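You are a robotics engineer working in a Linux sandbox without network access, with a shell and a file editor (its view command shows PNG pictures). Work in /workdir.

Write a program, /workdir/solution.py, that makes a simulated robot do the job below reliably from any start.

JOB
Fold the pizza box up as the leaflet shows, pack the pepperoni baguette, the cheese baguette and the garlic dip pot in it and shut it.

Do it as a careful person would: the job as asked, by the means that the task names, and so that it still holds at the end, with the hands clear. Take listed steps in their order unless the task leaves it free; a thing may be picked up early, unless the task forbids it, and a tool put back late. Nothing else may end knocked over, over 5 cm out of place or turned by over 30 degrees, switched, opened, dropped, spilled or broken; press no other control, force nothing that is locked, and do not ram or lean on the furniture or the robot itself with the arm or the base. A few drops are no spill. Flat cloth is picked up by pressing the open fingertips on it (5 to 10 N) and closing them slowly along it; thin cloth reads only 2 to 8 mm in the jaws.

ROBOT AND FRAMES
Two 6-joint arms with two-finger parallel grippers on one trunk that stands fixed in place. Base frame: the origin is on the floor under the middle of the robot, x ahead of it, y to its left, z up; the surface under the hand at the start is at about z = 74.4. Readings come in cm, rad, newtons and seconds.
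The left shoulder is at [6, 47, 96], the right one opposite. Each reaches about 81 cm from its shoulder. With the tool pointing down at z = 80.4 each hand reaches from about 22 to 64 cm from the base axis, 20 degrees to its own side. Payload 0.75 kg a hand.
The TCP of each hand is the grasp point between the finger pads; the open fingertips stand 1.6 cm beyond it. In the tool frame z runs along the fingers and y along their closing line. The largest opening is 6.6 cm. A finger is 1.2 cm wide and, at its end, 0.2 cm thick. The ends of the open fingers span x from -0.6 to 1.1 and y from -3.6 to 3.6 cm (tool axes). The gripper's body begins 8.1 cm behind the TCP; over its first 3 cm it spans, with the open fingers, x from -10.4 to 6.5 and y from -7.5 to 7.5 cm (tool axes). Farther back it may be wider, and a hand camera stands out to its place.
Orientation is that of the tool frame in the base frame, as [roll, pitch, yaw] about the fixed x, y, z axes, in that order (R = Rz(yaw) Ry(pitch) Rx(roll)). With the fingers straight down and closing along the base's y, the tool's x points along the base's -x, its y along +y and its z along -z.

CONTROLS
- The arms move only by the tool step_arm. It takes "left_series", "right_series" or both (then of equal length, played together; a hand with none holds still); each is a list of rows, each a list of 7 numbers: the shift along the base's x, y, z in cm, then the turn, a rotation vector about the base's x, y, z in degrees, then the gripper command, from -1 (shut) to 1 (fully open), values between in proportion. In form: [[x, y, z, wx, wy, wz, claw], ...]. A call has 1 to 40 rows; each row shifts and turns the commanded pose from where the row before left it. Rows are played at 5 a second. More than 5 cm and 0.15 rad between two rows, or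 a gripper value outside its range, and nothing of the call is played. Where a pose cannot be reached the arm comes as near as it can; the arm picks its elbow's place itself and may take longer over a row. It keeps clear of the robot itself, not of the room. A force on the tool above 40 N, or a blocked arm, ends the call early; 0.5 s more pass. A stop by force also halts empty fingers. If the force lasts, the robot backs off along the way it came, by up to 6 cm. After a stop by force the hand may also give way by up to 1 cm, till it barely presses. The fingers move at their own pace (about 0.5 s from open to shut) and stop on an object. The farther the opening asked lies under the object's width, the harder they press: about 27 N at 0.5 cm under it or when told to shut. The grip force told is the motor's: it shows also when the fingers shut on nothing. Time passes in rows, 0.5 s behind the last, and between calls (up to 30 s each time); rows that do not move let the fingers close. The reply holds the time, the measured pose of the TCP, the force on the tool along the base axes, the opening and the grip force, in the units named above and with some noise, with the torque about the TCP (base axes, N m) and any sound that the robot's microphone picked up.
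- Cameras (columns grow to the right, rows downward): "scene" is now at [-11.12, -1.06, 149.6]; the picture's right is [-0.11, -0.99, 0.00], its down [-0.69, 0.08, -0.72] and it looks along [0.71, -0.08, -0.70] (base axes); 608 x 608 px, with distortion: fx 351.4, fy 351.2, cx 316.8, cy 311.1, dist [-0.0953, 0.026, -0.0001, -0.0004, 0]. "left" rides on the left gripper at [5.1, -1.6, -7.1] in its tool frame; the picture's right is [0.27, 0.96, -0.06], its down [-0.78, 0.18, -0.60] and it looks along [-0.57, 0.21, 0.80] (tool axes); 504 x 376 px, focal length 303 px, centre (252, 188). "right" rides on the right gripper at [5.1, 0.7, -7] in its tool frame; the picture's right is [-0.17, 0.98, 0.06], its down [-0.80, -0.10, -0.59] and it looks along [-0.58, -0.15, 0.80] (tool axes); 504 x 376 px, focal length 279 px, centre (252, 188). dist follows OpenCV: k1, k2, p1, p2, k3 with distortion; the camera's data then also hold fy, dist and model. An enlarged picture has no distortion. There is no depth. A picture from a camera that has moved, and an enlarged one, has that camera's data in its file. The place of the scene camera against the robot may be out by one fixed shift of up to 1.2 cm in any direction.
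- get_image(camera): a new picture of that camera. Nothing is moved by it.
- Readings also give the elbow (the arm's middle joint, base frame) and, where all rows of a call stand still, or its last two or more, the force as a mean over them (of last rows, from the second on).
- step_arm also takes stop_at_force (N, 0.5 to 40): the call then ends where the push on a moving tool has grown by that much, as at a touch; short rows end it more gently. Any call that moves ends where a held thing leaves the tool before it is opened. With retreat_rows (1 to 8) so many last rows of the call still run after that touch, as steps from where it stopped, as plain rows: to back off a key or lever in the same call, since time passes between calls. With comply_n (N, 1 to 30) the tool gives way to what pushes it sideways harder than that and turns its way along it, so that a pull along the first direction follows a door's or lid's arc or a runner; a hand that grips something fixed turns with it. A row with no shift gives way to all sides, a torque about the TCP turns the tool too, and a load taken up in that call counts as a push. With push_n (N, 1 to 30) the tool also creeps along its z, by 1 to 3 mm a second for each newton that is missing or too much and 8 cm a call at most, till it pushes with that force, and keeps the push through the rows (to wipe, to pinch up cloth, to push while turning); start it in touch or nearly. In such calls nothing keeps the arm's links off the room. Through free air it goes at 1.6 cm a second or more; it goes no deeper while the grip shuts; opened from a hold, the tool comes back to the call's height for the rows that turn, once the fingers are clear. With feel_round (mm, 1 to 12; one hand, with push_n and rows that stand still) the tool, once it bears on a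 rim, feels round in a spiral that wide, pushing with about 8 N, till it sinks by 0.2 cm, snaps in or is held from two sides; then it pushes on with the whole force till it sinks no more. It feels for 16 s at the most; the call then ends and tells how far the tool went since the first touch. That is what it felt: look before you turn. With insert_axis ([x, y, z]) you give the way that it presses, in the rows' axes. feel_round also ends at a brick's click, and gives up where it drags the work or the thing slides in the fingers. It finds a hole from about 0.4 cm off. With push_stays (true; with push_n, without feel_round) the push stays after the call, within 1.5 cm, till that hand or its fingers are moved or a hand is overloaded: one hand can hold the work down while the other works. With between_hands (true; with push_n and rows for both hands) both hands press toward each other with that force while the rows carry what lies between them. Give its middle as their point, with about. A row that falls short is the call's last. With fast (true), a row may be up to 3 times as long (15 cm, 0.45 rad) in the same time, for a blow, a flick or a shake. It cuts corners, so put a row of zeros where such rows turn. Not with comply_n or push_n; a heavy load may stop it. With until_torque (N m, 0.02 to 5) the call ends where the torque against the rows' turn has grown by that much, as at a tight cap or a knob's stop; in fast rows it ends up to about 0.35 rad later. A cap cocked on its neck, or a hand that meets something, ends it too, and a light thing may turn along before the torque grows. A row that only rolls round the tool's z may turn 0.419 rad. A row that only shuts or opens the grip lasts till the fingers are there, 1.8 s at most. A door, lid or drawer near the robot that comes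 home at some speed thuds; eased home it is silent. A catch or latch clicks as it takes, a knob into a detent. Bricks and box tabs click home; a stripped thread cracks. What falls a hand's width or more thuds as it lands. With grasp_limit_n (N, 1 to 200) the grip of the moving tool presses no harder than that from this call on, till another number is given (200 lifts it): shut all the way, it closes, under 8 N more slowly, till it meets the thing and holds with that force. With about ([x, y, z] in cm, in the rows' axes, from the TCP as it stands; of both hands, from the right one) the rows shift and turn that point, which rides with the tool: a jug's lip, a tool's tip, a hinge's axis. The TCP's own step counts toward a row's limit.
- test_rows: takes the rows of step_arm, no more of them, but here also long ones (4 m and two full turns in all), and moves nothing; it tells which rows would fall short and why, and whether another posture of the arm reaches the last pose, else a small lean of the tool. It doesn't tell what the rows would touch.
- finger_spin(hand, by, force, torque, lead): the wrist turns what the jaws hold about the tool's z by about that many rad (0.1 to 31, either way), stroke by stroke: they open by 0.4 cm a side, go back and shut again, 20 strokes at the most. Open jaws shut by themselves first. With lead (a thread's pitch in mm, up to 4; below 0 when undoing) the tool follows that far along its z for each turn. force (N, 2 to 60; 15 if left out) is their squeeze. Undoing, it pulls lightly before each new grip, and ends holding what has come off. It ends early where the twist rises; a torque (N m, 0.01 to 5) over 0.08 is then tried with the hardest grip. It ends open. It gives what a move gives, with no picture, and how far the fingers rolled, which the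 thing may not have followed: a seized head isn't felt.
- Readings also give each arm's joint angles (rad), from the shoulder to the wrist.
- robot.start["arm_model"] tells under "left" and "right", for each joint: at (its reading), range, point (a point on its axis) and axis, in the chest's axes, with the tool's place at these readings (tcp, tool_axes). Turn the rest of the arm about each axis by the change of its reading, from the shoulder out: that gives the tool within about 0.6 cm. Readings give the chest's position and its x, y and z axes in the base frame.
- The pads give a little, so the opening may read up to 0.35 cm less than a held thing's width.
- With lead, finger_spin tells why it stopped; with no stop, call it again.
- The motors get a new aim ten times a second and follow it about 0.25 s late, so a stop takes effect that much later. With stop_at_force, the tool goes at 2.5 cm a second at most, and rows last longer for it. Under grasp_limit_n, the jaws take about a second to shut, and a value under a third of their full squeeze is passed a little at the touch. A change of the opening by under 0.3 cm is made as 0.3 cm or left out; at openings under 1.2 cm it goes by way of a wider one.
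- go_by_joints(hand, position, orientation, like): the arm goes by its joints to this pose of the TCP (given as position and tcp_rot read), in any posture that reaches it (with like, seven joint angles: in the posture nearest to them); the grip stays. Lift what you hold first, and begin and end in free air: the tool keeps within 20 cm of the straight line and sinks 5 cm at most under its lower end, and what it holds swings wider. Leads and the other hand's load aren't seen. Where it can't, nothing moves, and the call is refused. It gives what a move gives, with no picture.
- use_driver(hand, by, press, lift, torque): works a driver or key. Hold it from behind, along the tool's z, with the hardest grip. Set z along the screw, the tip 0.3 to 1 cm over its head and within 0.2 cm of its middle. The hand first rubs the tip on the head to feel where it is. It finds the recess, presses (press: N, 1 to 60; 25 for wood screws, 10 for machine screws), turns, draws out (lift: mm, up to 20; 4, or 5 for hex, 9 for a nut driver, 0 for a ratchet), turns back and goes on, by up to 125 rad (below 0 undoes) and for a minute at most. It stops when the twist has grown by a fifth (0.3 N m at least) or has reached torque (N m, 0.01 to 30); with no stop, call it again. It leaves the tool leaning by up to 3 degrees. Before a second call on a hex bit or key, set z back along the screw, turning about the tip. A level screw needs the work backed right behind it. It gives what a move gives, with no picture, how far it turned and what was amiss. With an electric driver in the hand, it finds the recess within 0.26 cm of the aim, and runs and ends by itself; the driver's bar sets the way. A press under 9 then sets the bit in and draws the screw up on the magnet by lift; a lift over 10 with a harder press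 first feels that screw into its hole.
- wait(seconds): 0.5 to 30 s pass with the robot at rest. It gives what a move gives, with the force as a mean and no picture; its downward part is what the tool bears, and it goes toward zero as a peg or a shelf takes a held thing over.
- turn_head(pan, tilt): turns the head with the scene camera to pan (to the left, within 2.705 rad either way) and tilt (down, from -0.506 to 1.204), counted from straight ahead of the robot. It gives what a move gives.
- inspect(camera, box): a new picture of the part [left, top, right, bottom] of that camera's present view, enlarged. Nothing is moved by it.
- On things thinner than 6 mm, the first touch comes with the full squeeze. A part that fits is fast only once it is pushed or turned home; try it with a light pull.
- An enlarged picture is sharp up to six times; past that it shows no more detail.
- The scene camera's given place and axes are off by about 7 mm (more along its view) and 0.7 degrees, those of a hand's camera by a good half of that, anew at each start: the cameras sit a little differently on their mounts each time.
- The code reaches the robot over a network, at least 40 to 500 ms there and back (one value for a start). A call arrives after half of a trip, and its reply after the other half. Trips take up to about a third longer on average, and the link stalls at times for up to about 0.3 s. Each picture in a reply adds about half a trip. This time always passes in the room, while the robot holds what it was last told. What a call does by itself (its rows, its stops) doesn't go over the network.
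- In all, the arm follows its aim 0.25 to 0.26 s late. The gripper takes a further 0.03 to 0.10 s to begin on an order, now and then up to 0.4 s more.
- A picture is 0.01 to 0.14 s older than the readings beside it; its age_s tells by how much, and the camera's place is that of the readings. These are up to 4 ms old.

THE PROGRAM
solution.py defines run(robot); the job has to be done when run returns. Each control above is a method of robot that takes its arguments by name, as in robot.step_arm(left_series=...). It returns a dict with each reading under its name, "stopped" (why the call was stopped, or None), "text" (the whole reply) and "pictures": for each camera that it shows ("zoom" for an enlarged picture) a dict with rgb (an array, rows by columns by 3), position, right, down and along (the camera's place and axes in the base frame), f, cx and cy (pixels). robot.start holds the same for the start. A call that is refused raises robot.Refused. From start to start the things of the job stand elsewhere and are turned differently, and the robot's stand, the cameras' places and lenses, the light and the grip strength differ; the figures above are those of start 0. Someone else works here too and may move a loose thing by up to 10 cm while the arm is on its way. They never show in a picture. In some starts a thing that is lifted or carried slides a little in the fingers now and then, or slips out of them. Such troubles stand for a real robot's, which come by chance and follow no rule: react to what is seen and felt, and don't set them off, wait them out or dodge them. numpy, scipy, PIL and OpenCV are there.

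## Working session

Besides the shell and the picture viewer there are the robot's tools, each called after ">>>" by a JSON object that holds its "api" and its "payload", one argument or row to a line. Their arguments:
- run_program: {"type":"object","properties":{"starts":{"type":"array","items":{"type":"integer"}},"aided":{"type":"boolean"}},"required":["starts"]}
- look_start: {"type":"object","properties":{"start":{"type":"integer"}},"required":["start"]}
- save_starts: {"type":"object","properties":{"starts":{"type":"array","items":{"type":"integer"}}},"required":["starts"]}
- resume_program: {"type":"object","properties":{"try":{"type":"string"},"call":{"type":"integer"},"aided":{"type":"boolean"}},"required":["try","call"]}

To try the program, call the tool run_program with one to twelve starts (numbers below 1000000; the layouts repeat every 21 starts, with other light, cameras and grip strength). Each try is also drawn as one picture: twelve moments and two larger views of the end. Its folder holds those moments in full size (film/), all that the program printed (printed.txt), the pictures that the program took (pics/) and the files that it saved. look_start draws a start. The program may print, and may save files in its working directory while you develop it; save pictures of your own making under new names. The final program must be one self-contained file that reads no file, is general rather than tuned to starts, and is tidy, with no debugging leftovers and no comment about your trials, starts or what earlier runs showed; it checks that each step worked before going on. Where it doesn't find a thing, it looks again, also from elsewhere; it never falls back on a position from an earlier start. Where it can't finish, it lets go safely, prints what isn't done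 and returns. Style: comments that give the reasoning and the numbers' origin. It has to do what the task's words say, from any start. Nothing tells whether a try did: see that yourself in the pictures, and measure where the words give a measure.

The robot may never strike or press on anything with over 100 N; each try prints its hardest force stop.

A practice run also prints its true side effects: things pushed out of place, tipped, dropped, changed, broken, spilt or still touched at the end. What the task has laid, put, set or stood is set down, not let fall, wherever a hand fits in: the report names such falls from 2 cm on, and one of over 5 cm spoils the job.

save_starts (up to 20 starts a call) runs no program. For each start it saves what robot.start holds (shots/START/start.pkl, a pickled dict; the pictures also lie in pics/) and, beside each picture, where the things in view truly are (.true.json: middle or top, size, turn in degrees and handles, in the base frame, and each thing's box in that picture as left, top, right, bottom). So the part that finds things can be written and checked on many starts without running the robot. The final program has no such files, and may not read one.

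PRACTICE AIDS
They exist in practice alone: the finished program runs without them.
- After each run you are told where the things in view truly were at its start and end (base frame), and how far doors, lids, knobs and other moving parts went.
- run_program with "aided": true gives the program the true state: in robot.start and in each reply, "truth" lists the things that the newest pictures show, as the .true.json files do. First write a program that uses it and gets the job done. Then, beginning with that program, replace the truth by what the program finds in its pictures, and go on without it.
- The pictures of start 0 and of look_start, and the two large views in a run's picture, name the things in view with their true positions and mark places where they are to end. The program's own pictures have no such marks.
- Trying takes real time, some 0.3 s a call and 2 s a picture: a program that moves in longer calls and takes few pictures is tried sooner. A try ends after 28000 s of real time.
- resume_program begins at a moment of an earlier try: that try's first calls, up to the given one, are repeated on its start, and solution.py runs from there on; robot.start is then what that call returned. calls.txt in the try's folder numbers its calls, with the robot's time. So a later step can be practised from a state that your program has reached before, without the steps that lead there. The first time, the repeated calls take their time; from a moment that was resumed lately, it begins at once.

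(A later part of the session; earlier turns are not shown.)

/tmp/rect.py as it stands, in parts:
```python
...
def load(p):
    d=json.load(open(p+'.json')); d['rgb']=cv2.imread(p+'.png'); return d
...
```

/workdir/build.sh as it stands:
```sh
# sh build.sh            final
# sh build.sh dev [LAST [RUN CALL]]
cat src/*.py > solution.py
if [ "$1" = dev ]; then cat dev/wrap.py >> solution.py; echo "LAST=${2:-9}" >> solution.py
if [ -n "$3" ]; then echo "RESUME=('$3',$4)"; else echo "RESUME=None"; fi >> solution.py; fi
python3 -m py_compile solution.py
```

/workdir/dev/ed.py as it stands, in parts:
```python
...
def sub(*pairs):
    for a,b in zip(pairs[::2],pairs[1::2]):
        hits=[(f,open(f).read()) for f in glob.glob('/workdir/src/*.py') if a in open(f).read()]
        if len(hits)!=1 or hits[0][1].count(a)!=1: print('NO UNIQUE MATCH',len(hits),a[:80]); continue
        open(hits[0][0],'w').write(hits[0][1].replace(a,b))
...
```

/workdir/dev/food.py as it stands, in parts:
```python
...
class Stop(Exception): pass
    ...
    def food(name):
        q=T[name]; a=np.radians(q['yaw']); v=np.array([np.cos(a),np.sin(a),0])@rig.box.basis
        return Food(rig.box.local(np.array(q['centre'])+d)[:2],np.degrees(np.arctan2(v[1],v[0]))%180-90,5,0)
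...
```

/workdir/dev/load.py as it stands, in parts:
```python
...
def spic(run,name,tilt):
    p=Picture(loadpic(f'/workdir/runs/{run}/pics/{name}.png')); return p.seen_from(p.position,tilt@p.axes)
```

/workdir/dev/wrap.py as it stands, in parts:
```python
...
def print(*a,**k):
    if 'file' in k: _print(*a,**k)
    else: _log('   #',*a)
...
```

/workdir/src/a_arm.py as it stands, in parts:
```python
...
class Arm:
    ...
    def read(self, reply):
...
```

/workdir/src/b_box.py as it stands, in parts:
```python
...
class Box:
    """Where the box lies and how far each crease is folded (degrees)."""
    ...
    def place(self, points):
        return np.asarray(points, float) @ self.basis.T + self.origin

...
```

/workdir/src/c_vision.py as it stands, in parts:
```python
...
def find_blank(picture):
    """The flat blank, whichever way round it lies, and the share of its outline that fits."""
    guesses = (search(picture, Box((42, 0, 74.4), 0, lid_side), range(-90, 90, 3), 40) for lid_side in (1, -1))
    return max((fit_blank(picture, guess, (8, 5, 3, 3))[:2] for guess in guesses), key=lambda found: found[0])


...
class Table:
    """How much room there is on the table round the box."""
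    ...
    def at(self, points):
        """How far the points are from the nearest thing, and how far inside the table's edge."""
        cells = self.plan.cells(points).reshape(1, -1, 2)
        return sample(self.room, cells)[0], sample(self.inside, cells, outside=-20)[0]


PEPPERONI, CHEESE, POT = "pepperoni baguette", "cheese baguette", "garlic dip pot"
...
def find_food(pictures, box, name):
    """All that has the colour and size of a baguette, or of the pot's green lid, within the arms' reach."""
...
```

```bash
cd /workdir && cat src/c_vision.py
```

```text
# -------------------------------------------------------------- the pictures

# Tint is red less blue, over the light. Card has 0.3 to 0.45; the table has none, even in shadow.
CARD_TINT = 0.17


class Picture:
    """A picture with its camera. The pale table, which fills at least so many percent of it, comes out as (1, 1, 1)."""

    def __init__(self, data, table_percent=15):
        self.position = np.array(data["position"], float)
        self.axes = np.array([data["right"], data["down"], data["along"]], float).T
        self.focal = np.array([data["f"], data.get("fy", data["f"])])
        self.centre = np.array([data["cx"], data["cy"]]) - 0.5
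        self.distortion = data.get("dist", (0, 0))[:2]
        rgb = cv2.GaussianBlur(np.asarray(data["rgb"], np.float32), (0, 0), 0.8) + 1
        # Card, food and the black arms all have less blue in them than the table.
        self.rgb = rgb / np.median(rgb[rgb[..., 2] >= np.percentile(rgb[..., 2], 100 - table_percent)], axis=0)
        self.light = self.rgb.mean(2)
        self.warmth = self.rgb[..., 0] - self.rgb[..., 2]

    def seen_from(self, position, axes):
        other = copy.copy(self)
        other.position, other.axes = position, axes
        return other

    def project(self, points):
        ray = (points - self.position) @ self.axes
        xy = np.clip(ray[..., :2] / np.maximum(ray[..., 2:], 0.1), -30, 30)
        r2 = (xy * xy).sum(-1, keepdims=True)
        return xy * (1 + self.distortion[0] * r2 + self.distortion[1] * r2 * r2) * self.focal + self.centre

    def silhouette(self, box):
        mask = np.zeros(self.light.shape, np.uint8)
        for corners in box.corners():
            cv2.fillConvexPoly(mask, cv2.convexHull(np.round(self.project(corners) * 8).astype(np.int32)), 1, shift=3)
        return mask

    def outline(self, box):
        """The rim samples that stand against the table: numbers, outer face (+-1), pixels, outward normals."""
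        points, outward, normal = box.rim()
        pixels = self.project(points)
        along = self.project(points + 0.05 * np.cross(outward, normal)) - pixels
        across = np.c_[along[:, 1], -along[:, 0]] / (np.linalg.norm(along, axis=1, keepdims=True) + 1e-9)
        across *= np.sign(((self.project(points + 0.05 * outward) - pixels) * across).sum(1, keepdims=True))
        face = np.sign(((self.project(points + 0.05 * normal) - pixels) * across).sum(1, keepdims=True))
        pixels = self.project(points + face * normal * CARD / 2)
        beyond = pixels[:, None] + np.array([2.5, 5, 8])[:, None] * across[:, None]
        free = np.flatnonzero(~sample(self.silhouette(box), beyond, outside=1).any(1))
        return free, face[free], pixels[free], across[free]

    def card_edges(self, pixels, across, radius):
        """How far out along each normal warm card gives way to grey table, and where it does at all."""
        steps = np.arange(-radius - 4, radius + 4.1, 0.5)
        lines = pixels[:, None] + steps[:, None] * across[:, None]
        light, warmth = sample(self.light, lines), sample(self.warmth, lines)
        tint = warmth / (light + 0.05)
        # The black arms have at most a third of the light of the table.
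        border = (tint[:, :-16] > CARD_TINT) & (tint[:, 16:] < 0.6 * tint[:, :-16]) & (light[:, 16:] > 0.42)
        drop = border * np.maximum(warmth[:, 7:-9] - warmth[:, 9:-7] + light[:, 9:-7] - light[:, 7:-9], 0)
        # The edge is the middle of the steepest drop.
        near_peak = drop ** 2 * (abs(np.arange(drop.shape[1]) - drop.argmax(1)[:, None]) <= 3) + 1e-12
        return near_peak @ steps[8:-8] / near_peak.sum(1), drop.max(1) > 0.04


def sample(image, pixels, outside=0):
    """An image's values at a grid of pixels."""
    if not pixels.size:
        return np.zeros(pixels.shape[:2], image.dtype)
    pixels = pixels.astype(np.float32)
    return cv2.remap(image, pixels[..., 0], pixels[..., 1], cv2.INTER_LINEAR, borderValue=outside)


def align(views, sigma, radii, more=lambda x: []):
    """Find the unknowns x (expected within sigma of 0) that lay the box's outline on the card's edges.

    views(x) lists (picture, box) pairs; more(x) gives further errors in pixels. The edges are
    sought within each of the radii (px) in turn. Returns x and the share of the outline that fits.
    """
    sigma = np.asarray(sigma, float)
    x = np.zeros(len(sigma))
    for radius in radii:
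        matches, expected = [], 0
        for picture, box in views(x):
            numbers, face, pixels, across = picture.outline(box)
            out, found = picture.card_edges(pixels, across, radius)
            matches.append((numbers[found], face[found], across[found], ((pixels * across).sum(1) + out)[found]))
            expected += (sample(picture.light, (pixels + 4 * across)[None]) > 0.42).sum()

        def errors(x):
            parts = []
            for (picture, box), (numbers, face, across, target) in zip(views(x), matches):
                points, _, normal = box.rim()
                pixels = picture.project(points[numbers] + face * normal[numbers] * CARD / 2)
                parts.append((pixels * across).sum(1) - target)
            return np.concatenate(parts + [more(x)])

        error = errors(x)
        slopes = np.array([errors(x + 1e-3 * change) - error for change in np.diag(sigma)]).T / 1e-3
        step = np.zeros(len(x))
        # Reweighted least squares. Neighbouring samples err alike, so each counts as good to 2 px only.
        for scale in np.geomspace(radius, max(radius / 8, 1), 6):
            weighted = slopes.T / (1 + ((error + slopes @ step) / scale) ** 2) / 2 ** 2
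            step = -np.linalg.solve(weighted @ slopes + np.eye(len(x)), weighted @ error + x / sigma)
        x = x + step * sigma
    return x, (abs(error + slopes @ step) < 2).sum() / max(expected, 1)


class Plan:
    """A grid of square cells on a level plane, for looking at the table from above."""

    def __init__(self, z, low=(5, -85), high=(90, 75), cell=0.5):
        self.low, self.cell = np.array(low, float), cell
        xs, ys = (np.arange(a, b, cell) for a, b in zip(low, high))
        self.points = np.dstack([*np.meshgrid(xs, ys), np.full((len(ys), len(xs)), z)])

    def view(self, picture):
        return sample(picture.rgb, picture.project(self.points))

    def cells(self, points):
        return (np.asarray(points)[..., :2] - self.low) / self.cell

    def depth(self, mask):
        """How far (cm) each cell lies inside a mask; negative outside it."""
        return self.cell * (cv2.distanceTransform(mask, cv2.DIST_L2, 5) - cv2.distanceTransform(1 - mask, cv2.DIST_L2, 5))

    def disc(self, radius):
        return cv2.getStructuringElement(cv2.MORPH_ELLIPSE, (2 * round(radius / self.cell) + 1,) * 2)


def search(picture, box, yaws, reach):
    """The box shifted (by up to `reach`) and turned to where its silhouette best covers card."""
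    plan = Plan(box.origin[2], box.origin[:2] - 50, box.origin[:2] + 50)
    rgb = plan.view(picture)
    tint = (rgb[..., 0] - rgb[..., 2]) / (rgb.mean(2) + 0.05)
    # Card counts for, bare table against, and what is dark (arms, deck, floor) not at all.
    card = ((tint > CARD_TINT) & (tint < 0.8)).astype(np.float32) - ((tint < 0.12) & (rgb.mean(2) > 0.55))
    margin = int(reach / plan.cell)
    card = np.pad(card, margin)
    pixels, best = picture.project(plan.points), (-np.inf, None)
    for yaw in yaws:
        inside = sample(picture.silhouette(box.moved(yaw=yaw)), pixels)
        pattern = 2 * inside.astype(np.float32) - cv2.dilate(inside, plan.disc(2.5))
        _, score, _, at = cv2.minMaxLoc(cv2.matchTemplate(card, pattern, cv2.TM_CCORR))
        if score > best[0]:
            best = score, box.moved(np.r_[(np.array(at) - margin) * plan.cell, 0], yaw)
    return best[1]


def fit_blank(picture, box, radii):
    """Fit the flat blank's place, the table's height and the camera's tilt, which its known size gives."""
    def views(x):
        return [(picture.seen_from(picture.position, rot([x[4], x[5], 0]) @ picture.axes), box.moved(x[:3], x[3]))]

    x, fit = align(views, [3, 3, 2, 5, 0.012, 0.012], radii)
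    return fit, views(x)[0][1], rot([x[4], x[5], 0])


def find_blank(picture):
    """The flat blank, whichever way round it lies, and the share of its outline that fits."""
    guesses = (search(picture, Box((42, 0, 74.4), 0, lid_side), range(-90, 90, 3), 40) for lid_side in (1, -1))
    return max((fit_blank(picture, guess, (8, 5, 3, 3))[:2] for guess in guesses), key=lambda found: found[0])


def fit_box(picture, box, radii):
    """Fit the box's place, and within a few degrees its folds, to its outline against the table."""
    def views(x):
        return [(picture, box.moved((*x[:2], 0), x[2], {name: box.angles[name] + change
                                                        for name, change in zip(CREASES, x[3:])}))]

    # Only back wall and lid together are long enough for their outline to tell their fold.
    x, fit = align(views, [2, 2, 5] + [{"back wall": 6, "lid": 0.1}.get(name, 0.7) for name in CREASES], radii)
    return fit, views(x)[0][1]


def likeliest(picture, boxes):
    """Of several guesses at the folds, the one that the picture bears out best.

    Its silhouette has to cover card and leave the table free, and those of its cut
    edges that face the camera have to lie on the dark lines that the flutes make.
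    """
    tint = picture.warmth / (picture.light + 0.05)
    card = (tint > CARD_TINT).astype(np.float32) * (picture.light > 0.25) - (tint < 0.12) * (picture.light > 0.42)
    around = cv2.morphologyEx(picture.light, cv2.MORPH_CLOSE, np.ones((7, 7)))
    lines = cv2.GaussianBlur(np.minimum((1 - picture.light / around) / 0.12, 1), (0, 0), 1.2)
    # A line has to stand out from the card's grain. Along the table every edge casts one, which says nothing.
    within = cv2.erode(cv2.morphologyEx((card > 0).astype(np.uint8), cv2.MORPH_CLOSE, np.ones((7, 7))), np.ones((15, 15)))
    lines = (lines - 1.4 * np.median(lines[within > 0])) * within
    pixel_area = (np.linalg.norm(boxes[0].origin - picture.position) / picture.focal[0]) ** 2

    def score(box):
        points, outward, _ = box.rim()
        facing = np.clip(outward @ unit(picture.position - box.origin), 0, 0.6) * RIM_CUT
        on_lines = sample(lines, picture.project(points)[None])[0] @ facing
        return 2 * on_lines + pixel_area * card[picture.silhouette(box) > 0].sum()

    return max(boxes, key=score)


def hand_view(picture, hand, q, errors):
    """The picture of a hand's camera, taken at the readings q, from where the camera truly was."""
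    read_tcp, read_axes, _ = forward(hand, q)
    tcp, axes, _ = forward(hand, q + errors[:6])
    return picture.seen_from(tcp + errors[6:9] + axes @ ((picture.position - read_tcp) @ read_axes + errors[9:12]),
                             axes @ rot(errors[12:15]) @ read_axes.T @ picture.axes)


def calibrate(hand, shots):
    """An arm's errors, from pictures of the flat blank; shots lists (picture, joint readings, blank)."""
    def in_tool_frame(errors):
        picture, q, _ = shots[0]
        tcp, axes, _ = forward(hand, q)
        picture = hand_view(picture, hand, q, np.r_[np.zeros(9), errors[9:]])
        return picture.seen_from((picture.position - tcp) @ axes, axes.T @ picture.axes)

    # The fingers are what stays dark in all pictures. How far their ends reach
    # in five directions each ties the camera to the fingertips.
    light = np.percentile([picture.light for picture, _, _ in shots], 75, axis=0)
    camera, ends = in_tool_frame(np.zeros(18)), []
    for s in (-1, 1):
        corners = np.array([(x, s * y, 1.55) for x in (-0.27, 0.77) for y in (3.3, 3.45)])
        pixel = camera.project(corners).mean(0)
        ahead = pixel - camera.project(corners + (0, 0.2 * s, -1)).mean(0)
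        left, top = np.maximum(pixel.astype(int) - 45, 0)
        window = light[top:top + 90, left:left + 90]
        dark = (window < np.percentile(window, (8, 70)).mean()).astype(np.uint8)
        finger = np.argwhere(cv2.morphologyEx(dark, cv2.MORPH_OPEN, np.ones((2, 2))))[:, ::-1] + (left, top)
        for angle in np.arctan2(ahead[1], ahead[0]) + np.radians([-50, -25, 0, 25, 50]):
            direction = np.array([np.cos(angle), np.sin(angle)])
            ends.append((corners, direction, (finger @ direction).max(initial=-1e3) + 0.3))

    def fingertips(errors):
        """These are good to half a pixel, so they count four times as much as an edge."""
        camera = in_tool_frame(errors)
        return [4 * ((camera.project(corners + errors[15:]) @ direction).max() - seen) for corners, direction, seen in ends]

    # Expected: the first joints within a degree and the wrist's within three; the scene
    # camera's own error as a shift; the camera on its bracket as the robot's data say.
    sigma = [0.015] * 3 + [0.05] * 3 + [1.5] * 3 + [0.5] * 3 + [0.008] * 3 + [0.25] * 3
    return align(lambda errors: [(hand_view(picture, hand, q, errors), box) for picture, q, box in shots],
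                 sigma, (45, 45, 30, 20, 12, 6, 4, 3), fingertips)


class Table:
    """How much room there is on the table round the box."""

    def __init__(self, picture, box):
        self.plan = plan = Plan(box.origin[2])
        rgb = plan.view(picture)
        light = rgb.mean(2)
        covered = cv2.dilate(sample(picture.silhouette(box), picture.project(plan.points)), plan.disc(1.5)) > 0
        # The table is pale, grey and smooth; the floor is dim, greenish and speckled; the white leaflet has an outline.
        bare = ((light > 0.5) & (np.ptp(rgb, axis=2) < 0.12 * light) & ((rgb[..., 1] < 1.025 * light) | (light > 0.85))
                & (cv2.morphologyEx(light, cv2.MORPH_GRADIENT, np.ones((3, 3))) < 0.09 * light))
        parts = cv2.connectedComponents(cv2.morphologyEx((bare | covered).astype(np.uint8), cv2.MORPH_OPEN, plan.disc(2)))[1]
        free = parts == np.median(parts[covered])
        wide = cv2.morphologyEx((free & ~covered).astype(np.uint8), cv2.MORPH_OPEN, plan.disc(2))
        top = np.zeros(light.shape, np.uint8)
        cv2.fillConvexPoly(top, cv2.convexHull(np.argwhere(wide.T)), 1)
        # The smallest thing is 4.5 cm across. What is grey and less than 9 cm across is a shadow.
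        patches = cv2.morphologyEx(top * ~free, cv2.MORPH_OPEN, plan.disc(1.5))
        coloured = ((np.ptp(rgb, axis=2) > 0.2 * light) & (light > 0.3)).astype(np.uint8)
        telling = (cv2.erode(patches * coloured, plan.disc(0.5)) | cv2.erode(patches, plan.disc(4.5))) > 0
        numbers = cv2.connectedComponents(patches)[1]
        things = np.isin(numbers, numbers[telling]).astype(np.uint8)
        # The pot may stand too close to the box to show as a patch of its own.
        for pot in find_food([picture], box, POT):
            cv2.circle(things, plan.cells(box.place((*pot.centre, 0))).round().astype(int), round(2.5 / plan.cell), 1, -1)
        self.room = -plan.depth(things)
        # The smooth part ends 0.7 cm short of the edge.
        self.inside = plan.depth(top) + 0.7

    def at(self, points):
        """How far the points are from the nearest thing, and how far inside the table's edge."""
        cells = self.plan.cells(points).reshape(1, -1, 2)
        return sample(self.room, cells)[0], sample(self.inside, cells, outside=-20)[0]


PEPPERONI, CHEESE, POT = "pepperoni baguette", "cheese baguette", "garlic dip pot"
# A thing in the box frame: its middle, its length's turn from y, its width, and how red or green it is.
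Food = namedtuple("Food", "centre yaw width colour")


def patches(plan, mask, convex_below):
    """The separate things in a mask, each as its core and its whole patch; those under a size (cm) are rounded out."""
    # Filling the outline takes in toppings and print; wearing it down by 1 cm parts neighbours that touch.
    filled = np.zeros(mask.shape, np.uint8)
    closed = cv2.morphologyEx(mask.astype(np.uint8), cv2.MORPH_CLOSE, plan.disc(0.2))
    for outline in cv2.findContours(closed, cv2.RETR_EXTERNAL, cv2.CHAIN_APPROX_NONE)[0]:
        size = np.ptp(outline, axis=0).max() * plan.cell
        cv2.fillPoly(filled, [cv2.convexHull(outline) if size < convex_below else outline], 1)
    count, numbers = cv2.connectedComponents(cv2.erode(filled, plan.disc(1)))
    for number in range(1, count):
        yield numbers == number, cv2.dilate((numbers == number).astype(np.uint8), plan.disc(1))


def find_food(pictures, box, name):
    """All that has the colour and size of a baguette, or of the pot's green lid, within the arms' reach."""
    plan = Plan(box.origin[2] + (2.3 if name == POT else 1.6), (15, -75), (85, 65), 0.15)
    red, green, blue = np.max([plan.view(picture) for picture in pictures], 0).transpose(2, 0, 1)
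    light = (red + green + blue) / 3 + 0.05
    if name == POT:
        # The lid is glossy: under a highlight only a trace of its green is left. Floor and shadows
        # may have that trace as well; where the lid runs into them, the higher limit sets it apart.
        colour = tint = (green - np.maximum(red, blue)) / light
        limits, lengths = (0.04, 0.15), (3, 7.5)
    else:
        # This is 0.3 for cheese and 0.8 for pepperoni.
        colour = np.clip((red - green) / np.maximum(red - blue, 0.1), 0, 1)
        # Bread is only about 0.15 warmer than the card round it, so the limit between them has to be sought.
        tint = 2 * red - green - blue
        limits, lengths = np.arange(0.2, 1.1, 0.05), (8, 17)
    candidates = []
    for limit in limits:
        for core, patch in patches(plan, tint > limit, convex_below=lengths[1] * (name == POT)):
            points = box.local(plan.points[patch > 0])[:, :2]
            axes = np.linalg.eigh(np.cov(points.T))[1]
            width, length = np.ptp(points @ axes, axis=0)
            # Toppings and print set food apart from a bottle of one colour.
            low, high = np.percentile(colour[core], (15, 80))
            if 3 < width < 7 and lengths[0] < length < lengths[1] and high > 1.15 * low:
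                rim, around = patch > cv2.erode(patch, plan.disc(0.45)), cv2.dilate(patch, plan.disc(0.45)) > patch
                contrast = np.percentile(tint[rim], 25) - np.percentile(tint[around], 75)
                yaw = np.degrees(np.arctan2(axes[1, 1], axes[0, 1])) % 180 - 90
                candidates.append((contrast, Food(points.mean(0), yaw, width, high)))
    if name != POT:
        candidates.sort(key=lambda candidate: -candidate[0])
    found = []
    for contrast, food in candidates:
        if (name == POT or contrast > 0.04) and all(np.linalg.norm(food.centre - other.centre) > 3.5 for other in found):
            found.append(food)
    return found
```

```bash
cd /workdir && cat src/f_pack.py && cat dev/pot2.py
```

```text
# ------------------------------------------------------------------- packing

def look_for_food(rig, name):
    """Find a thing with the scene camera. Of the two baguettes, the redder has the pepperoni."""
    for reach in (None, 45, 24):
        if reach:
            # A parked hand may be hiding it.
            for arm, s in zip(rig.arms, (1, -1)):
                rig.travel(arm, np.array([reach, s * 68, 108]), DOWN, None, 0)
        thirds = [rig.enlarged(np.array(list(product((18, 82), (y, y + 50), rig.box.origin[2:])))) for y in (-75, -30, 15)]
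        found = [food for food in sorted(find_food(thirds, rig.box, name), key=lambda food: food.centre[0])
                 if rig.table.at(rig.box.place((*food.centre, 0)))[1] > -2]
        if name == POT and found:
            return max(found, key=lambda food: food.colour)
        if len(found) >= 2:
            return (max if name == PEPPERONI else min)(found[:2], key=lambda food: food.colour)
    raise Failed(f"the {name} is not to be seen")


def seen_by_hand(rig, arm, name, food, within):
    """The thing as the hand's camera sees it, if it lies within so many cm, sideways, of where it was."""
    picture = hand_view(rig.picture(arm.name), arm.name, arm.q, arm.errors)
    for seen in find_food([picture], rig.box, name):
        across, along = (seen.centre - food.centre) @ turn(Z, food.yaw)[:2, :2]
        turned = (seen.yaw - food.yaw + 90) % 180 - 90
        # One end of a baguette may be out of the picture.
        if abs(across) < within and (abs(along) < within if name == POT else abs(along) < 3 and abs(turned) < 15):
            return seen._replace(yaw=food.yaw + turned)
    return None


def holds_food(rig, arm):
    """Tell whether the jaws come to rest on something. A gentle grip may take seconds to get going, and shuts slowly."""
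    for _ in range(10):
        opening = arm.opening
        rig.wait(1)
        if opening < OPEN - 0.5 and abs(arm.opening - opening) < 0.05:
            return opening > 2.5
    return False


def put_in(rig, name, food, place, turned, shallow):
    """Pick a thing up and set it down at its place in the box."""
    arm = rig.front if food.centre[1] < place[1] else rig.rear
    own, walls = 1 if arm is rig.front else -1, rig.box.rim()[0]
    # The fingertips stay just above the tray's rim, which is 0.95 cm high; the bread ends at 2.05.
    height = 0.75 if name == POT else 1.35 if shallow else 1.1

    # The thing's foot passes 1.5 cm over the walls, and over the lid's edges if it comes from that end.
    rim = rig.box.local(walls)
    level = rim[rim[:, 1] < max(food.centre[1], 0) + 15, 2].max() + height + 1.6

    def holding(x, y, yaw, z, lean):
        return Spot(np.array([x, y, z]), jaws_x(own * lean, yaw), food.width, shut=True)

    def way(lean, grip_yaw, put_yaw, put_upright):
        """From the grip to the place. On the way the hand turns only about the upright, so the thing stays level."""
        first, last = (*food.centre, food.yaw * (name != POT) + grip_yaw), (*place, turned - own * put_yaw)
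        return [holding(*first, height, lean), *(holding(*at, level, lean) for at in np.linspace(first, last, 7)),
                holding(*last, height + (0.35 if name == POT else -0.05), lean - put_upright)]

    # The pot may be turned at will. A baguette that lands on one end first swivels level between the pads.
    freedom = ((0, 45, -45, 90, -90), (0, 15, 30), (0,)) if name == POT else ((0, -180, 180), (0,), (0, 6, 12))
    chosen = rig.choose(arm, way, (0, 10, 20, 30, 40), *freedom, walls=walls)
    # The hand's camera, from 26 cm, places the thing better, and tells if it has been moved meanwhile.
    tip, axes, *_ = rig.pose(way(*chosen)[0], arm.flip)
    offsets = [axes @ (CAMERA + 26 * GAZE) * share - 12 * Z * (1 - share) for share in (1, 0.75, 0.5)]
    lookout = tip - min(offsets, key=lambda offset: rig.strain(arm, tip - offset, axes))
    for _ in range(2):
        rig.travel(arm, lookout, axes, OPEN, 10)
        food = seen_by_hand(rig, arm, name, food, within=2.5)
        if not food:
            raise Retry(f"the {name} is no longer where it was seen")
        grip, lifted, *carry, put = way(*chosen)
        above, near, around = (grip._replace(point=grip.point + z * Z, width=OPEN, shut=False) for z in (3.5, 2.4, 0))
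        rig.approach(arm, above, height=level + 1)
        # The open jaws have 0.8 cm to spare on each side.
        if seen_by_hand(rig, arm, name, food, within=0.7):
            break
    rig.settle(arm, near, 0.15)
    rig.settle(arm, around, 0.15)
    # 4 N is well under the 7 that dent bread.
    rig.play(Path(arm).to(width=0).to(rows=5), grasp_limit_n=4)
    try:
        for spots, step in (([lifted], 1), (carry, 2.5)):
            if not (holds_food(rig, arm) and rig.go(arm, *spots, step=step)):
                raise Retry(f"the {name} did not come along")
        if not rig.box_is_there():
            rig.survey()
            rig.go(arm, carry[-1])
        # Had the thing slipped out, the fingers would shut and come down on top of it.
        for spot in (put._replace(point=put.point + 2 * Z), put):
            if not holds_food(rig, arm):
                raise Retry(f"the {name} has slipped out")
            rig.settle(arm, spot, 0.2)
    except (Retry, Failed):
        # What is still held in the air goes back to where it came from.
        if rig.spot(arm).point[2] > 2.5:
            for spot in (min(carry, key=partial(rig.miss, arm)), lifted, grip):
                if holds_food(rig, arm):
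                    rig.go(arm, spot, step=1.5)
        raise
    finally:
        rig.withdraw(arm, width=min(arm.opening + 1.2, OPEN), up=8)


def pack(rig):
    """The baguettes lie lengthwise, spread at one end to make room for the pot on the side that it comes from."""
    end = np.sign(look_for_food(rig, POT).centre[1])
    for name, place, turned in ((PEPPERONI, (4.3, -1.6 * end), -8 * end), (CHEESE, (-4.3, -1.6 * end), 8 * end),
                                (POT, (0, 5.9 * end), 0)):
        set_down = False
        for tries in range(7):
            food = look_for_food(rig, name)
            if set_down and np.linalg.norm(food.centre - place) < 2 and (name == POT or abs(food.yaw - turned) < 20):
                break
            if tries == 6:
                raise Failed(f"the {name} is not in its place")
            # A grip that catches the tray's rim loses the baguette with it, so every other one is shallower.
            set_down = rig.attempt(partial(put_in, name=name, food=food, place=place, turned=turned, shallow=tries % 2))


# ------------------------------------------------------------------ shutting

def raise_lid(rig):
    """While the front hand holds the box by its near side, the rear one swings the lid up and over."""
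    arm, held = rig.rear, rig.fold("back wall") + rig.fold("lid") < 115
    if held:
        # With its camera uppermost the holding hand stays clear of the near wing.
        pinch_side(rig, rig.front, NEAR, -3, (45,), z=2.9, flips=(1,))
        rig.bear_down(rig.front, -8 * Z)

    def spots(*places):
        return [Spot(point, jaws_y(-lean), 0) for *point, lean in places]

    def follow(way, seconds):
        for spot in way:
            rig.go(arm, spot, step=1.2, rows=3)
            if rig.miss(arm, spot) > 2:
                raise Retry("something keeps the lid from going up")
        rig.wait(seconds)

    # Pushed at its end, the lid would fold at the weaker of its two creases, and its wings might come down
    # on the ears. So once its end is above the finger rail, at 47 degrees, the fingers slide in to 4 cm from
    # the back wall and stand that up first, near the holding hand.
    first, under, *swing = spots(
        (0, 38, 1.5, 47), (0, 35, 0.6, 47), (0, 34, 3, 57), (0, 32.5, 6, 66), (0, 30, 9.5, 74), (0, 27, 12, 78),
        (-1, 22, 12, 78), (-3, 17.6, 10.6, 74), (-5, 14.6, 8.1, 67), (-5, 12.4, 8.7, 65), (-5, 9.4, 8.8, 65))
    over = spots((*on_lid(90, 25, 9, off=0.3) - 3 * X, 68), (*on_lid(90, 30, 13, off=0.3), 72), (*on_lid(90, 40, 13, off=0.3), 65))
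    last = spots((*on_lid(90, 52, 12.5, off=0.3), 58), (*on_lid(90, 65, 12, off=0.3), 50))
    rig.choose(arm, lambda: [first, under, *swing, *over, *last])
    rig.approach(arm, first)
    rig.settle(arm, under)
    rig.expect({"back wall": 55, "lid": 25})
    follow(swing, 25)
    follow(over, 10)
    # Once the creases have eased, the packed box is heavy enough to stay without the holding hand.
    if held:
        rig.withdraw(rig.front, width=2.5, back=12, up=0)
    follow(last, 0.5)


def tuck_lid_in(rig, bend):
    """The front hand straddles the lid's ridge, bends the flap in behind the front wall and presses the lid home."""
    arm, backer, rest = rig.front, rig.rear, rig.fold("flap")

    def astride(lid, flap):
        lower = on_card((0, WALL_Y), Y, (90, WALL), (lid, LID), (flap, 2.6), off=0.2)
        # The flap's crease pushes back with 1 N for 8 degrees.
        return between(lower, on_lid(90, lid, 17.8, off=0.25), push=max(flap - rest, 0) / 8 * Y)

    def backing(lean, yaw):
        return [Spot((0, y, 3.8), jaws_x(-lean, yaw), 5) for y in (14, 11.3)]

    first = astride(65, rest - 15)
    home = [between((0, y, 5.8), on_lid(90, lid, 17.5, off=0.25), push=-2 * Z)
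            for lid, y in ((82, -9.7), (85, -10), (88, -10.3), (91, -10.4))]
    rig.choose(arm, lambda: [first, astride(74, bend), home[-1]])
    rig.approach(arm, first._replace(point=first.point + 3 * Z), height=16)
    rig.settle(arm, astride(67, rest - 15), 0.4)
    # The rear hand moves down to keep the back wall upright.
    rig.withdraw(backer, back=5, up=1)
    beside, against = backing(*rig.choose(backer, backing, (45, 50), (0,)))
    rig.approach(backer, beside, height=12)
    rig.settle(backer, against, 0.15)
    for folds in ((72, rest), (73, 90), (74, bend - 2), (77, bend), (79.5, bend)):
        rig.go(arm, astride(*folds), step=0.5, rows=3)
    for spot in home:
        if not rig.go(arm, spot, step=0.5, rows=3):
            raise Retry("something keeps the lid from going down")
    rig.wait(30)
    rig.expect({"back wall": 88, "lid": 91, "flap": 89})
    rig.withdraw(arm, up=9)
    rig.withdraw(backer, back=5, up=3)


def close_lid(rig, bend=109):
    """Bent to 109 degrees, the flap's edge passes 1 cm behind the front wall."""
    raise_lid(rig)
    tuck_lid_in(rig, bend)


def shut(rig):
    for move in (close_lid, partial(close_lid, bend=118), partial(close_lid, bend=126)):
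        rig.attempt(move, {"back wall": range(0, 91, 8), "lid": range(3, 92, 8)})
        # A flap that stands on the front wall keeps the lid 11 degrees open; else it springs open by 25 or more.
        if rig.fold("back wall") + rig.fold("lid") > 172:
            return
    raise Failed("the lid does not stay shut")


def run(robot):
    steps = [("setting up", set_up), ("folding the sides up", fold_sides), ("turning the ears in", fold_ears),
             ("rolling the front wall over", fold_front), ("folding the lid's wings and flap", fold_lid_edges),
             ("packing", pack), ("shutting the box", shut)]
    rig = Rig(robot)
    for number, (_, step) in enumerate(steps):
        try:
            step(rig)
        except (Failed, robot.Refused) as trouble:
            with suppress(robot.Refused):
                rig.park()
            print(f"Stopped: {trouble}. Not done: {', '.join(name for name, _ in steps[number:])}.")
            return
    print("The box is folded, packed and shut.")
exec(open('/workdir/dev/load.py').read())
import os
old={}; exec(open('/workdir/bak/096/solution.py').read(),old)
box=Box((0,0,74.5),0,1); n=same=0
for d in sorted(sum([glob.glob(f'/workdir/runs/{a}_*') for a in sys.argv[1:]],[])):
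    Z_=set(int(os.path.basename(f).split('_')[0]) for f in glob.glob(d+'/pics/*_zoom.png'))
    ends=sorted(z for z in Z_ if z>400 and {z-1,z-2}<=Z_ and z+1 not in Z_)
    for e in ends[:1]+ends[-1:]:
        P=[spic(os.path.basename(d),f'{k}_zoom',np.eye(3)) for k in (e-2,e-1,e)]
        a,b=[sorted(f(P,box,POT),key=lambda x:-x.colour) for f in (old['find_food'],find_food)]; n+=1
        if len(a)==len(b)==1 and np.linalg.norm(a[0].centre-b[0].centre)<.05: same+=1
        else: print(d[-12:],e,*['|'+' '.join('%d,%d:%.2f'%(*x.centre,x.colour) for x in F) for F in (a,b)])
print(n,same)
```

```bash
cd /workdir && cat dev/pot3.py dev/load.py && grep -n "Table(" src/*.py && ls runs | tail -50 | tr '\n' ' ' && df -h /workdir | tail -1 && nproc
```

```text
exec(open('/workdir/dev/load.py').read())
import os
s=open('/workdir/src/c_vision.py').read(); exec(s[s.index('def find_food'):].replace('yaw, width, high)','contrast, width, high)'))
box=Box((0,0,74.5),0,1); T=[]; F=[]
for d in sorted(sum([glob.glob(f'/workdir/runs/{a}_*') for a in sys.argv[1:]],[])):
    Z_=set(int(os.path.basename(f).split('_')[0]) for f in glob.glob(d+'/pics/*_zoom.png'))
    ends=sorted(z for z in Z_ if z>400 and {z-1,z-2}<=Z_ and z+1 not in Z_)
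    for e in ends[:1]+ends[-1:]:
        P=[spic(os.path.basename(d),f'{k}_zoom',np.eye(3)) for k in (e-2,e-1,e)]
        a=sorted(find_food(P,box,POT),key=lambda x:-x.colour)
        if not a: print('none',d[-12:],e); continue
        T.append((a[0].yaw,a[0].colour,a[0].width)); F+=[(x.yaw,x.colour,x.width) for x in a[1:]]
print(len(T),'pot lowest\n',np.array(sorted(T)[:7]).T.round(3)*[[100],[100],[1]]); print(len(F),'others highest\n',np.array(sorted(F)[-7:]).T.round(3)*[[100],[100],[1]])
import glob,pickle,json,sys,time
for f in sorted(glob.glob('/workdir/src/*.py')): exec(compile(open(f).read(),f,'exec'))
np.set_printoptions(precision=2,suppress=True,linewidth=200)
def draw(p,box,raw=None):
    im=np.ascontiguousarray(np.clip(p.rgb[...,::-1]*200,0,255).astype('u1'))
    n,f,u,a=p.outline(box); o,ok=p.card_edges(u,a,4)
    for q,k,d in zip(u,ok,o): cv2.circle(im,tuple(q.round().astype(int)),1,(0,255,0) if k and abs(d)<2 else (0,0,255),-1)
    return im
def tile(ims,cols,s=1,f='/tmp/m.png'):
    ims=[cv2.resize(i,None,fx=s,fy=s,interpolation=cv2.INTER_AREA) for i in ims]; h=max(i.shape[0] for i in ims); w=max(i.shape[1] for i in ims)
    ims=[np.pad(i,((0,h-i.shape[0]),(0,w-i.shape[1]),(0,0))) for i in ims]; ims+=[ims[0]*0]*(-len(ims)%cols)
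    cv2.imwrite(f,np.vstack([np.hstack(ims[i:i+cols]) for i in range(0,len(ims),cols)]))
def loadpic(f):
    c=json.load(open(f.replace('.png','.json'))); c['rgb']=cv2.imread(f)[...,::-1]; return c
SH={'sL':'near side','sR':'far side','feL':'near front ear','feR':'far front ear','beL':'near back ear','beR':'far back ear','fw':'front wall','top':'top strip','in':'inner wall','bw':'back wall','lid':'lid','wL':'near wing','wR':'far wing','flap':'flap'}
def state(run,n):
    (arms,b,tilt),step=pickle.load(open(f'/workdir/runs/{run}/st{n}.pkl','rb')); return arms,Box(*b),tilt
def spic(run,name,tilt):
    p=Picture(loadpic(f'/workdir/runs/{run}/pics/{name}.png')); return p.seen_from(p.position,tilt@p.axes)
src/d_rig.py:289:            self.table = Table(self.picture("scene"), self.box)
src/d_setup.py:45:        rig.table = Table(rig.picture("scene"), box)
077_start207 077_start208 077_start209 077_start210 077_start211 077_start212 078_start206 078_start210 078_start211 081_start210 082_start210 083_start206 083_start213 083_start216 083_start219 083_start225 085_start300 085_start301 085_start302 085_start303 085_start304 085_start305 086_start306 086_start307 086_start308 086_start309 086_start310 086_start311 086_start312 086_start313 087_start306 088_start306 089_start306 090_start306 091_start306 092_start306 093_start300 093_start306 093_start308 093_start314 093_start318 094_start300 095_start300 096_start320 096_start321 096_start322 096_start323 096_start324 096_start325 096_start326 /dev/vda        252G  8.6G   73G  11% /
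2
```

```bash
cd /workdir && cat src/d_setup.py
```

```text
# ---------------------------------------------------------------- setting up

# A hand's camera from the fingertips, and its line of sight (tool axes), near enough for aiming it.
CAMERA, GAZE = np.array([4.9, 0, -8.6]), unit([-0.58, 0, 0.8])


def look_for_blank(rig):
    """Find the blank, and by it the table's height and the true tilt of the scene camera."""
    rig.park()
    for pan, tilt in ((0, 0.95), (0.3, 0.85), (-0.3, 0.85)):
        rig.take(rig.robot.turn_head(pan=pan, tilt=tilt))
        rig.overview = rig.picture("scene")
        fit, rig.box = find_blank(rig.overview)
        if fit > 0.5:
            fit, rig.box, camera_tilt = fit_blank(rig.close_up(), rig.box, (15, 8, 4, 3, 3))
            if fit > 0.6:
                rig.camera_tilt = camera_tilt
                return
    raise Failed("the flat box is not to be seen")


def viewpoint(rig, arm, attitude, height):
    """The spot from which the hand's camera has most of the blank's outline in view, near edges counting more."""
    outline = rig.box.rim()[0][RIM_CUT]
    # An edge shows only against the table: not over the floor, nor under the deck.
    outline = outline[rig.table.at(outline)[1] > 1]

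    def worth(spot):
        tip, axes = rig.pose(spot, arm.flip)[:2]
        rays = (outline - tip) @ axes - CAMERA
        distances = np.linalg.norm(rays, axis=1)
        # The camera sees about 35 degrees to each side.
        return ((rays @ GAZE > 0.82 * distances) / distances).sum() - 10 * rig.strain(arm, tip, axes, floor=7)

    return max((Spot((x, y, height), attitude, OPEN) for x in range(-15, 7, 3) for y in range(-27, 46, 3)), key=worth)


def calibrate_arm(rig, arm, shots):
    """Measure where an arm truly is, in the attitudes that it will work in; the pictures add to `shots`."""
    own = 1 if arm is rig.front else -1
    for _ in range(3):
        box, new = rig.box, []
        rig.table = Table(rig.picture("scene"), box)
        for jaws, lean, arm.flip, height in (
                (jaws_y, 5, -1, 15), (jaws_y, 45, -1, 10), (jaws_x, 45, own, 14), (jaws_x, 15, own, 9),
                (jaws_y, 45, 1, 14), (jaws_y, 0, 1, 9), (jaws_x, 20, -own, 12)):
            rig.travel(arm, *rig.pose(viewpoint(rig, arm, jaws(own * lean), height), arm.flip)[:3], height)
            rig.wait(0.5)
            if arm.bent_back:
                rig.park()
            else:
                # From so near, card and fingers fill nearly all of the picture.
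                new.append((rig.picture(arm.name, table_percent=2), arm.q, box))
        rig.step_back()
        # The pictures are worthless if someone has moved the blank meanwhile.
        if rig.box.apart(box) < 0.8:
            shots += new
            arm.errors, fit = calibrate(arm.name, shots)
            if fit > 0.5:
                return
    raise Failed(f"the {arm.name} hand's camera does not make out the box")


def set_up(rig):
    """Find the blank, measure the arms against it, and bring it to where both of them reach."""
    look_for_blank(rig)
    shots = {arm: [] for arm in rig.arms}
    for arm in rig.arms:
        calibrate_arm(rig, arm, shots[arm])
    found = rig.box
    rig.make_room_for(crease_near_side)
    if rig.box.apart(found) > 9:
        for arm in rig.arms:
            calibrate_arm(rig, arm, shots[arm])


# ----------------------------------------------------------- placing the box
#
# The shoulders are 94 cm apart and the deck is in the way below them, so each move
# can be made only within a hand's breadth of some place, and not all at the same one.

class Rehearsal(Rig):
    """Goes through a move in thought, and keeps the worst that the hands would meet (cm)."""

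    def __init__(self, rig, box, move):
        vars(self).update(vars(rig), arms=[copy.copy(arm) for arm in rig.arms], box=box, engaged=[], untouched=False)
        self.worst = dict.fromkeys(self.arms, 0.0)
        with suppress(Retry):
            move(self)

    def play(self, *paths, **options):
        for path in paths:
            arm, (tip, axes, width, push) = path.arm, path.samples[-1]
            arm.q, arm.aim, arm.width, arm.opening, arm.push = arm.joints(tip, axes), (tip, axes), width, max(width, CARD), push
            hand = np.vstack([tip + np.outer((-0.5, 0.5), width * axes[:, 1]), tip + HULL @ axes.T])
            # The tray and the pot are less than 3 cm high.
            low = hand[:, 2] < self.box.origin[2] + 3.5
            room, inside = self.table.at(hand)
            # Card that is pressed within 2.3 cm of the table's edge can seesaw over it.
            pressing = push[2] < -5 and tip[2] < self.box.origin[2] + 1
            self.worst[arm] = max(self.worst[arm], self.strain(arm, tip, axes) + np.max(1.5 - room[low], initial=0)
                                  + 3 * pressing * max(2.3 - inside[:2].min(), 0))
        return True

    def go(self, arm, *spots, **options):
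        return all(self.play(Path(arm).to(*self.pose(spot, arm.flip), step=99)) for spot in spots)

    def miss(self, arm, spot):
        return 0

    def travel(self, *where):
        pass

    def wait(self, seconds):
        pass


def best_place(rig, move):
    """Where to drag the box next, so that the hands reach well, press on the table, and touch no other thing."""
    here = rig.box
    rim = here.local(here.rim()[0][RIM_CUT][::3])

    def room(first, last):
        """The box's least distance from another thing on a straight way."""
        return rig.table.at(np.linspace(first.place(rim), last.place(rim), 1 if first is last else 10))[0].min()

    def drawbacks(box):
        # Most moves go best at (42, -11), square to the robot. A drag has to be worth its while.
        off = (box.origin[0] - 42) / 8, (box.origin[1] * box.lid_side + 11) / 20, box.yaw / 24
        return ((0.8 + np.sum(np.square(off))) * (box is not here) + 0.5 * max(3 - room(box, box), 0) ** 2
                + max(7 - rig.table.at(box.origin)[1][0], 0))

    places = [Box((x, y * here.lid_side, here.origin[2]), yaw, here.lid_side, here.angles)
              for x in np.arange(37.5, 52, 1.5) for y in range(-23, 8, 2) for yaw in range(-16, 17, 4)]
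    enough = min(room(here, here) - 0.5, 1)
    open_ways = sorted((box for box in places if room(here, box) >= enough), key=here.apart)
    best = np.inf, here
    for box in [here] + sorted(places, key=drawbacks):
        cost = drawbacks(box)
        if cost >= best[0]:
            break
        cost += 3 * sum(Rehearsal(rig, box, move).worst.values())
        if cost < best[0]:
            # Where something lies in the straight way, go round it by another place.
            stops = [box] if box is here or box in open_ways else (stop for stop in open_ways if room(stop, box) >= enough + 0.3)
            best = next(((cost, stop) for stop in stops), best)
    return best[1]


def drag_box(rig, goal):
    """Take the box along under the fingertips, which grip the card better than the table does.

    To turn it they have to be far apart; but a panel that hovers is pressed only where nothing else is in reach.
    """
    start = rig.box
    if rig.fold("front wall") > 80:
        pinch_front_wall(rig)
    else:
        rig.hold(rig.front, 0, -13 if rig.fold("front wall") < 5 else -7, (15, 22, 30), width=3, push=-9 * Z)
    # A leaning hand reaches 73 cm from its shoulder.
    on_base = rig.fold("back wall") > 3 and np.linalg.norm(start.place((0, 9, 0)) - SHOULDER[rig.rear.name]) < 73
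    rig.hold(rig.rear, 0, 9 if on_base else 24, (20, 30, 10, 40), width=3, push=-9 * Z)
    held = [(arm, rig.spot(arm)) for arm in rig.arms]
    # In legs of 3 cm, each from the height that the hand has then, so that no force builds up.
    legs = int(max(np.linalg.norm(goal.place(spot.point) - start.place(spot.point)) for _, spot in held) / 3) + 1
    for share in np.linspace(0, 1, legs + 1)[1:]:
        rig.box, paths = start.moved(share * (goal.origin - start.origin), share * (goal.yaw - start.yaw)), []
        for arm, spot in held:
            arm.relax()
            tip, axes, width, push = rig.pose(spot, arm.flip)
            tip[2] = arm.aim[0][2]
            # The table's friction takes half of the pressing force.
            paths.append(Path(arm).to(push=push - push[2] / 2 * unit(tip - arm.aim[0])).to(tip, axes, width, rows=5))
        rig.play(*paths)
```

```bash
cd /workdir && sed -n 270,310p src/d_rig.py && cat > dev/pot4.py <<'E'
exec(open('/workdir/dev/load.py').read())
import os
for d in sorted(sum([glob.glob(f'/workdir/runs/{a}_*') for a in sys.argv[1:]],[])):
    run=os.path.basename(d)
    sc=sorted(int(os.path.basename(f).split('_')[0]) for f in glob.glob(d+'/pics/*_scene.png'))
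    k=[s for s in sc if s>0][0]
    p=spic(run,f'{k:03d}_scene',np.eye(3)); fit,b=find_blank(p); tb=Table(p,b)
    box=Box((0,0,b.origin[2]),0,1)
    Z_=set(int(os.path.basename(f).split('_')[0]) for f in glob.glob(d+'/pics/*_zoom.png'))
    ends=sorted(z for z in Z_ if z>400 and {z-1,z-2}<=Z_ and z+1 not in Z_)
    out=[]
    for e in ends[:1]+ends[-1:]:
        P=[spic(run,f'{k}_zoom',np.eye(3)) for k in (e-2,e-1,e)]
        a=sorted(find_food(P,box,POT),key=lambda x:-x.colour)
        out.append(' '.join('%.2f@%.1f'%(x.colour,i) for x in a for i in [tb.at(box.place((*x.centre,0)))[1][0]] if i>-4))
    print(run[-3:],'%.2f'%fit,' | '.join(out),flush=True)
E
timeout 570 python3 dev/pot4.py 085 086 096 077
```

```text
            for group in groups:
                box = likeliest(picture, [box.moved(angles=zip(group, folds)) for folds in product(*group.values())])
            fits.append(fit_box(picture, box, (6, 3, 3)))
            # Unless clearly more than the long edges fit, the box is sought farther afield as well.
            if fits[-1][0] > 0.8:
                break
        fit, box = max(fits, key=lambda found: found[0])
        if fit < 0.6:
            raise Failed("the box cannot be made out")
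        self.box, self.fit, self.untouched = box, fit, True

    def step_back(self, *groups):
        """Take the hands away and see what has come of their work."""
        self.park()
        self.survey(*(() if self.untouched else groups))

    def make_room_for(self, move):
        """Drag the box to where a move can be made, unless it goes nearly as well where the box lies."""
        for _ in range(4):
            self.table = Table(self.picture("scene"), self.box)
            goal = best_place(self, move)
            if goal is self.box:
                return
            self.attempt(partial(drag_box, goal=goal))

    def attempt(self, move, *groups):
        """Make a move and look; tell whether the move went through to its end."""
        try:
            move(self)
            through = True
        except Retry as trouble:
            print(f"Letting go and looking again: {trouble}.")
            through = False
        self.step_back(*groups)
        return through

    def perform(self, move, *groups):
        self.make_room_for(move)
        # The margins in strain() add up to about 7 cm; beyond them the hand would run into something.
        return max(Rehearsal(self, self.box, move).worst.values()) < 7 and self.attempt(move, *groups)

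205 0.99 0.46@38.2 0.07@0.5 | 0.43@18.8 0.06@0.7
206 1.00 0.43@16.8 | 0.46@23.0
207 1.02 0.46@27.9 | 0.32@16.9
208 1.00 0.68@7.2 | 0.17@19.1
209 1.00 0.34@22.6 | 0.38@17.2
210 1.00 0.54@18.1 0.05@-0.6 | 0.37@19.6 0.05@-0.6
211 1.01 0.64@12.7 | 0.19@20.0
212 0.95 0.44@12.5 | 0.49@10.5
300 0.99 0.64@23.7 | 0.56@10.3
301 1.00 0.62@12.0 | 0.34@20.1
302 0.99 0.52@1.1 | 0.14@20.3
303 0.98 0.34@32.2 | 0.14@13.0
304 0.94 0.56@23.7 | 0.58@16.7
305 0.99 0.46@5.2 0.06@-1.2 | 0.41@22.5 0.06@-1.7
306 0.94 0.36@16.1 | 0.36@16.1
307 1.01 0.49@12.7 | 0.11@18.2 0.06@-3.0
308 1.01 0.66@13.9 0.08@-0.6 0.07@-0.8 0.06@-1.3 | 0.57@20.2 0.08@-0.6 0.07@-0.8
309 0.94 0.34@30.4 | 0.26@9.3
310 1.00 0.34@38.6 | 0.38@18.8 0.08@-1.6 0.05@-3.0
311 1.01 0.53@16.3 | 0.59@23.1
312 1.01 0.61@27.8 | 0.63@18.2
313 1.00 0.43@7.5 | 0.09@18.6
320 1.00 0.49@19.9 | 0.43@17.3
321 0.99 0.54@23.4 | 0.35@10.0 0.10@0.3 0.07@0.2
322 1.00 0.42@11.0 | 0.19@20.0
323 0.99 0.39@0.9 | 0.12@21.6
324 0.99 0.31@32.5 | 0.10@14.2
325 0.98 0.60@24.1 | 0.58@16.5
326 0.99 0.39@4.9 0.06@-3.3 0.05@-3.6 0.05@-3.1 | 0.36@21.8
```

```bash
cd /workdir && cat dev/ed.py && python3 - <<'E'
exec(open('/workdir/dev/ed.py').read())
sub('''    """Find a thing with the scene camera. Of the two baguettes, the redder has the pepperoni."""
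''','''    """Find a thing with the scene camera. Of the two baguettes, the redder has the pepperoni."""
    def inside_table(food):
        return rig.table.at(rig.box.place((*food.centre, 0)))[1][0]

''')
sub('''                 if rig.table.at(rig.box.place((*food.centre, 0)))[1] > -2]
        if name == POT and found:
            return max(found, key=lambda food: food.colour)
''','''                 if inside_table(food) > -2]
        if name == POT and found:
            # The floor, which shows along the table's edge, is as green (0.1) as the lid under a highlight.
            return max(found, key=lambda food: food.colour - 0.1 * (inside_table(food) < 3))
''')
E
sh build.sh && mkdir -p bak/097 && cp -r src solution.py bak/097/ && wc -l solution.py && python3 -c "import solution" && python3 -m pyflakes solution.py; grep -n "truth\|open(\|pickle" solution.py
```

```text
import glob
def sub(*pairs):
    for a,b in zip(pairs[::2],pairs[1::2]):
        hits=[(f,open(f).read()) for f in glob.glob('/workdir/src/*.py') if a in open(f).read()]
        if len(hits)!=1 or hits[0][1].count(a)!=1: print('NO UNIQUE MATCH',len(hits),a[:80]); continue
        open(hits[0][0],'w').write(hits[0][1].replace(a,b))
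def cut(f,a,b,new):
    f='/workdir/src/'+f; s=open(f).read(); i=s.index(a); j=s.index(b,i) if b else len(s); open(f,'w').write(s[:i]+new+s[j:])
1763 solution.py
python3.13: No module named pyflakes
```

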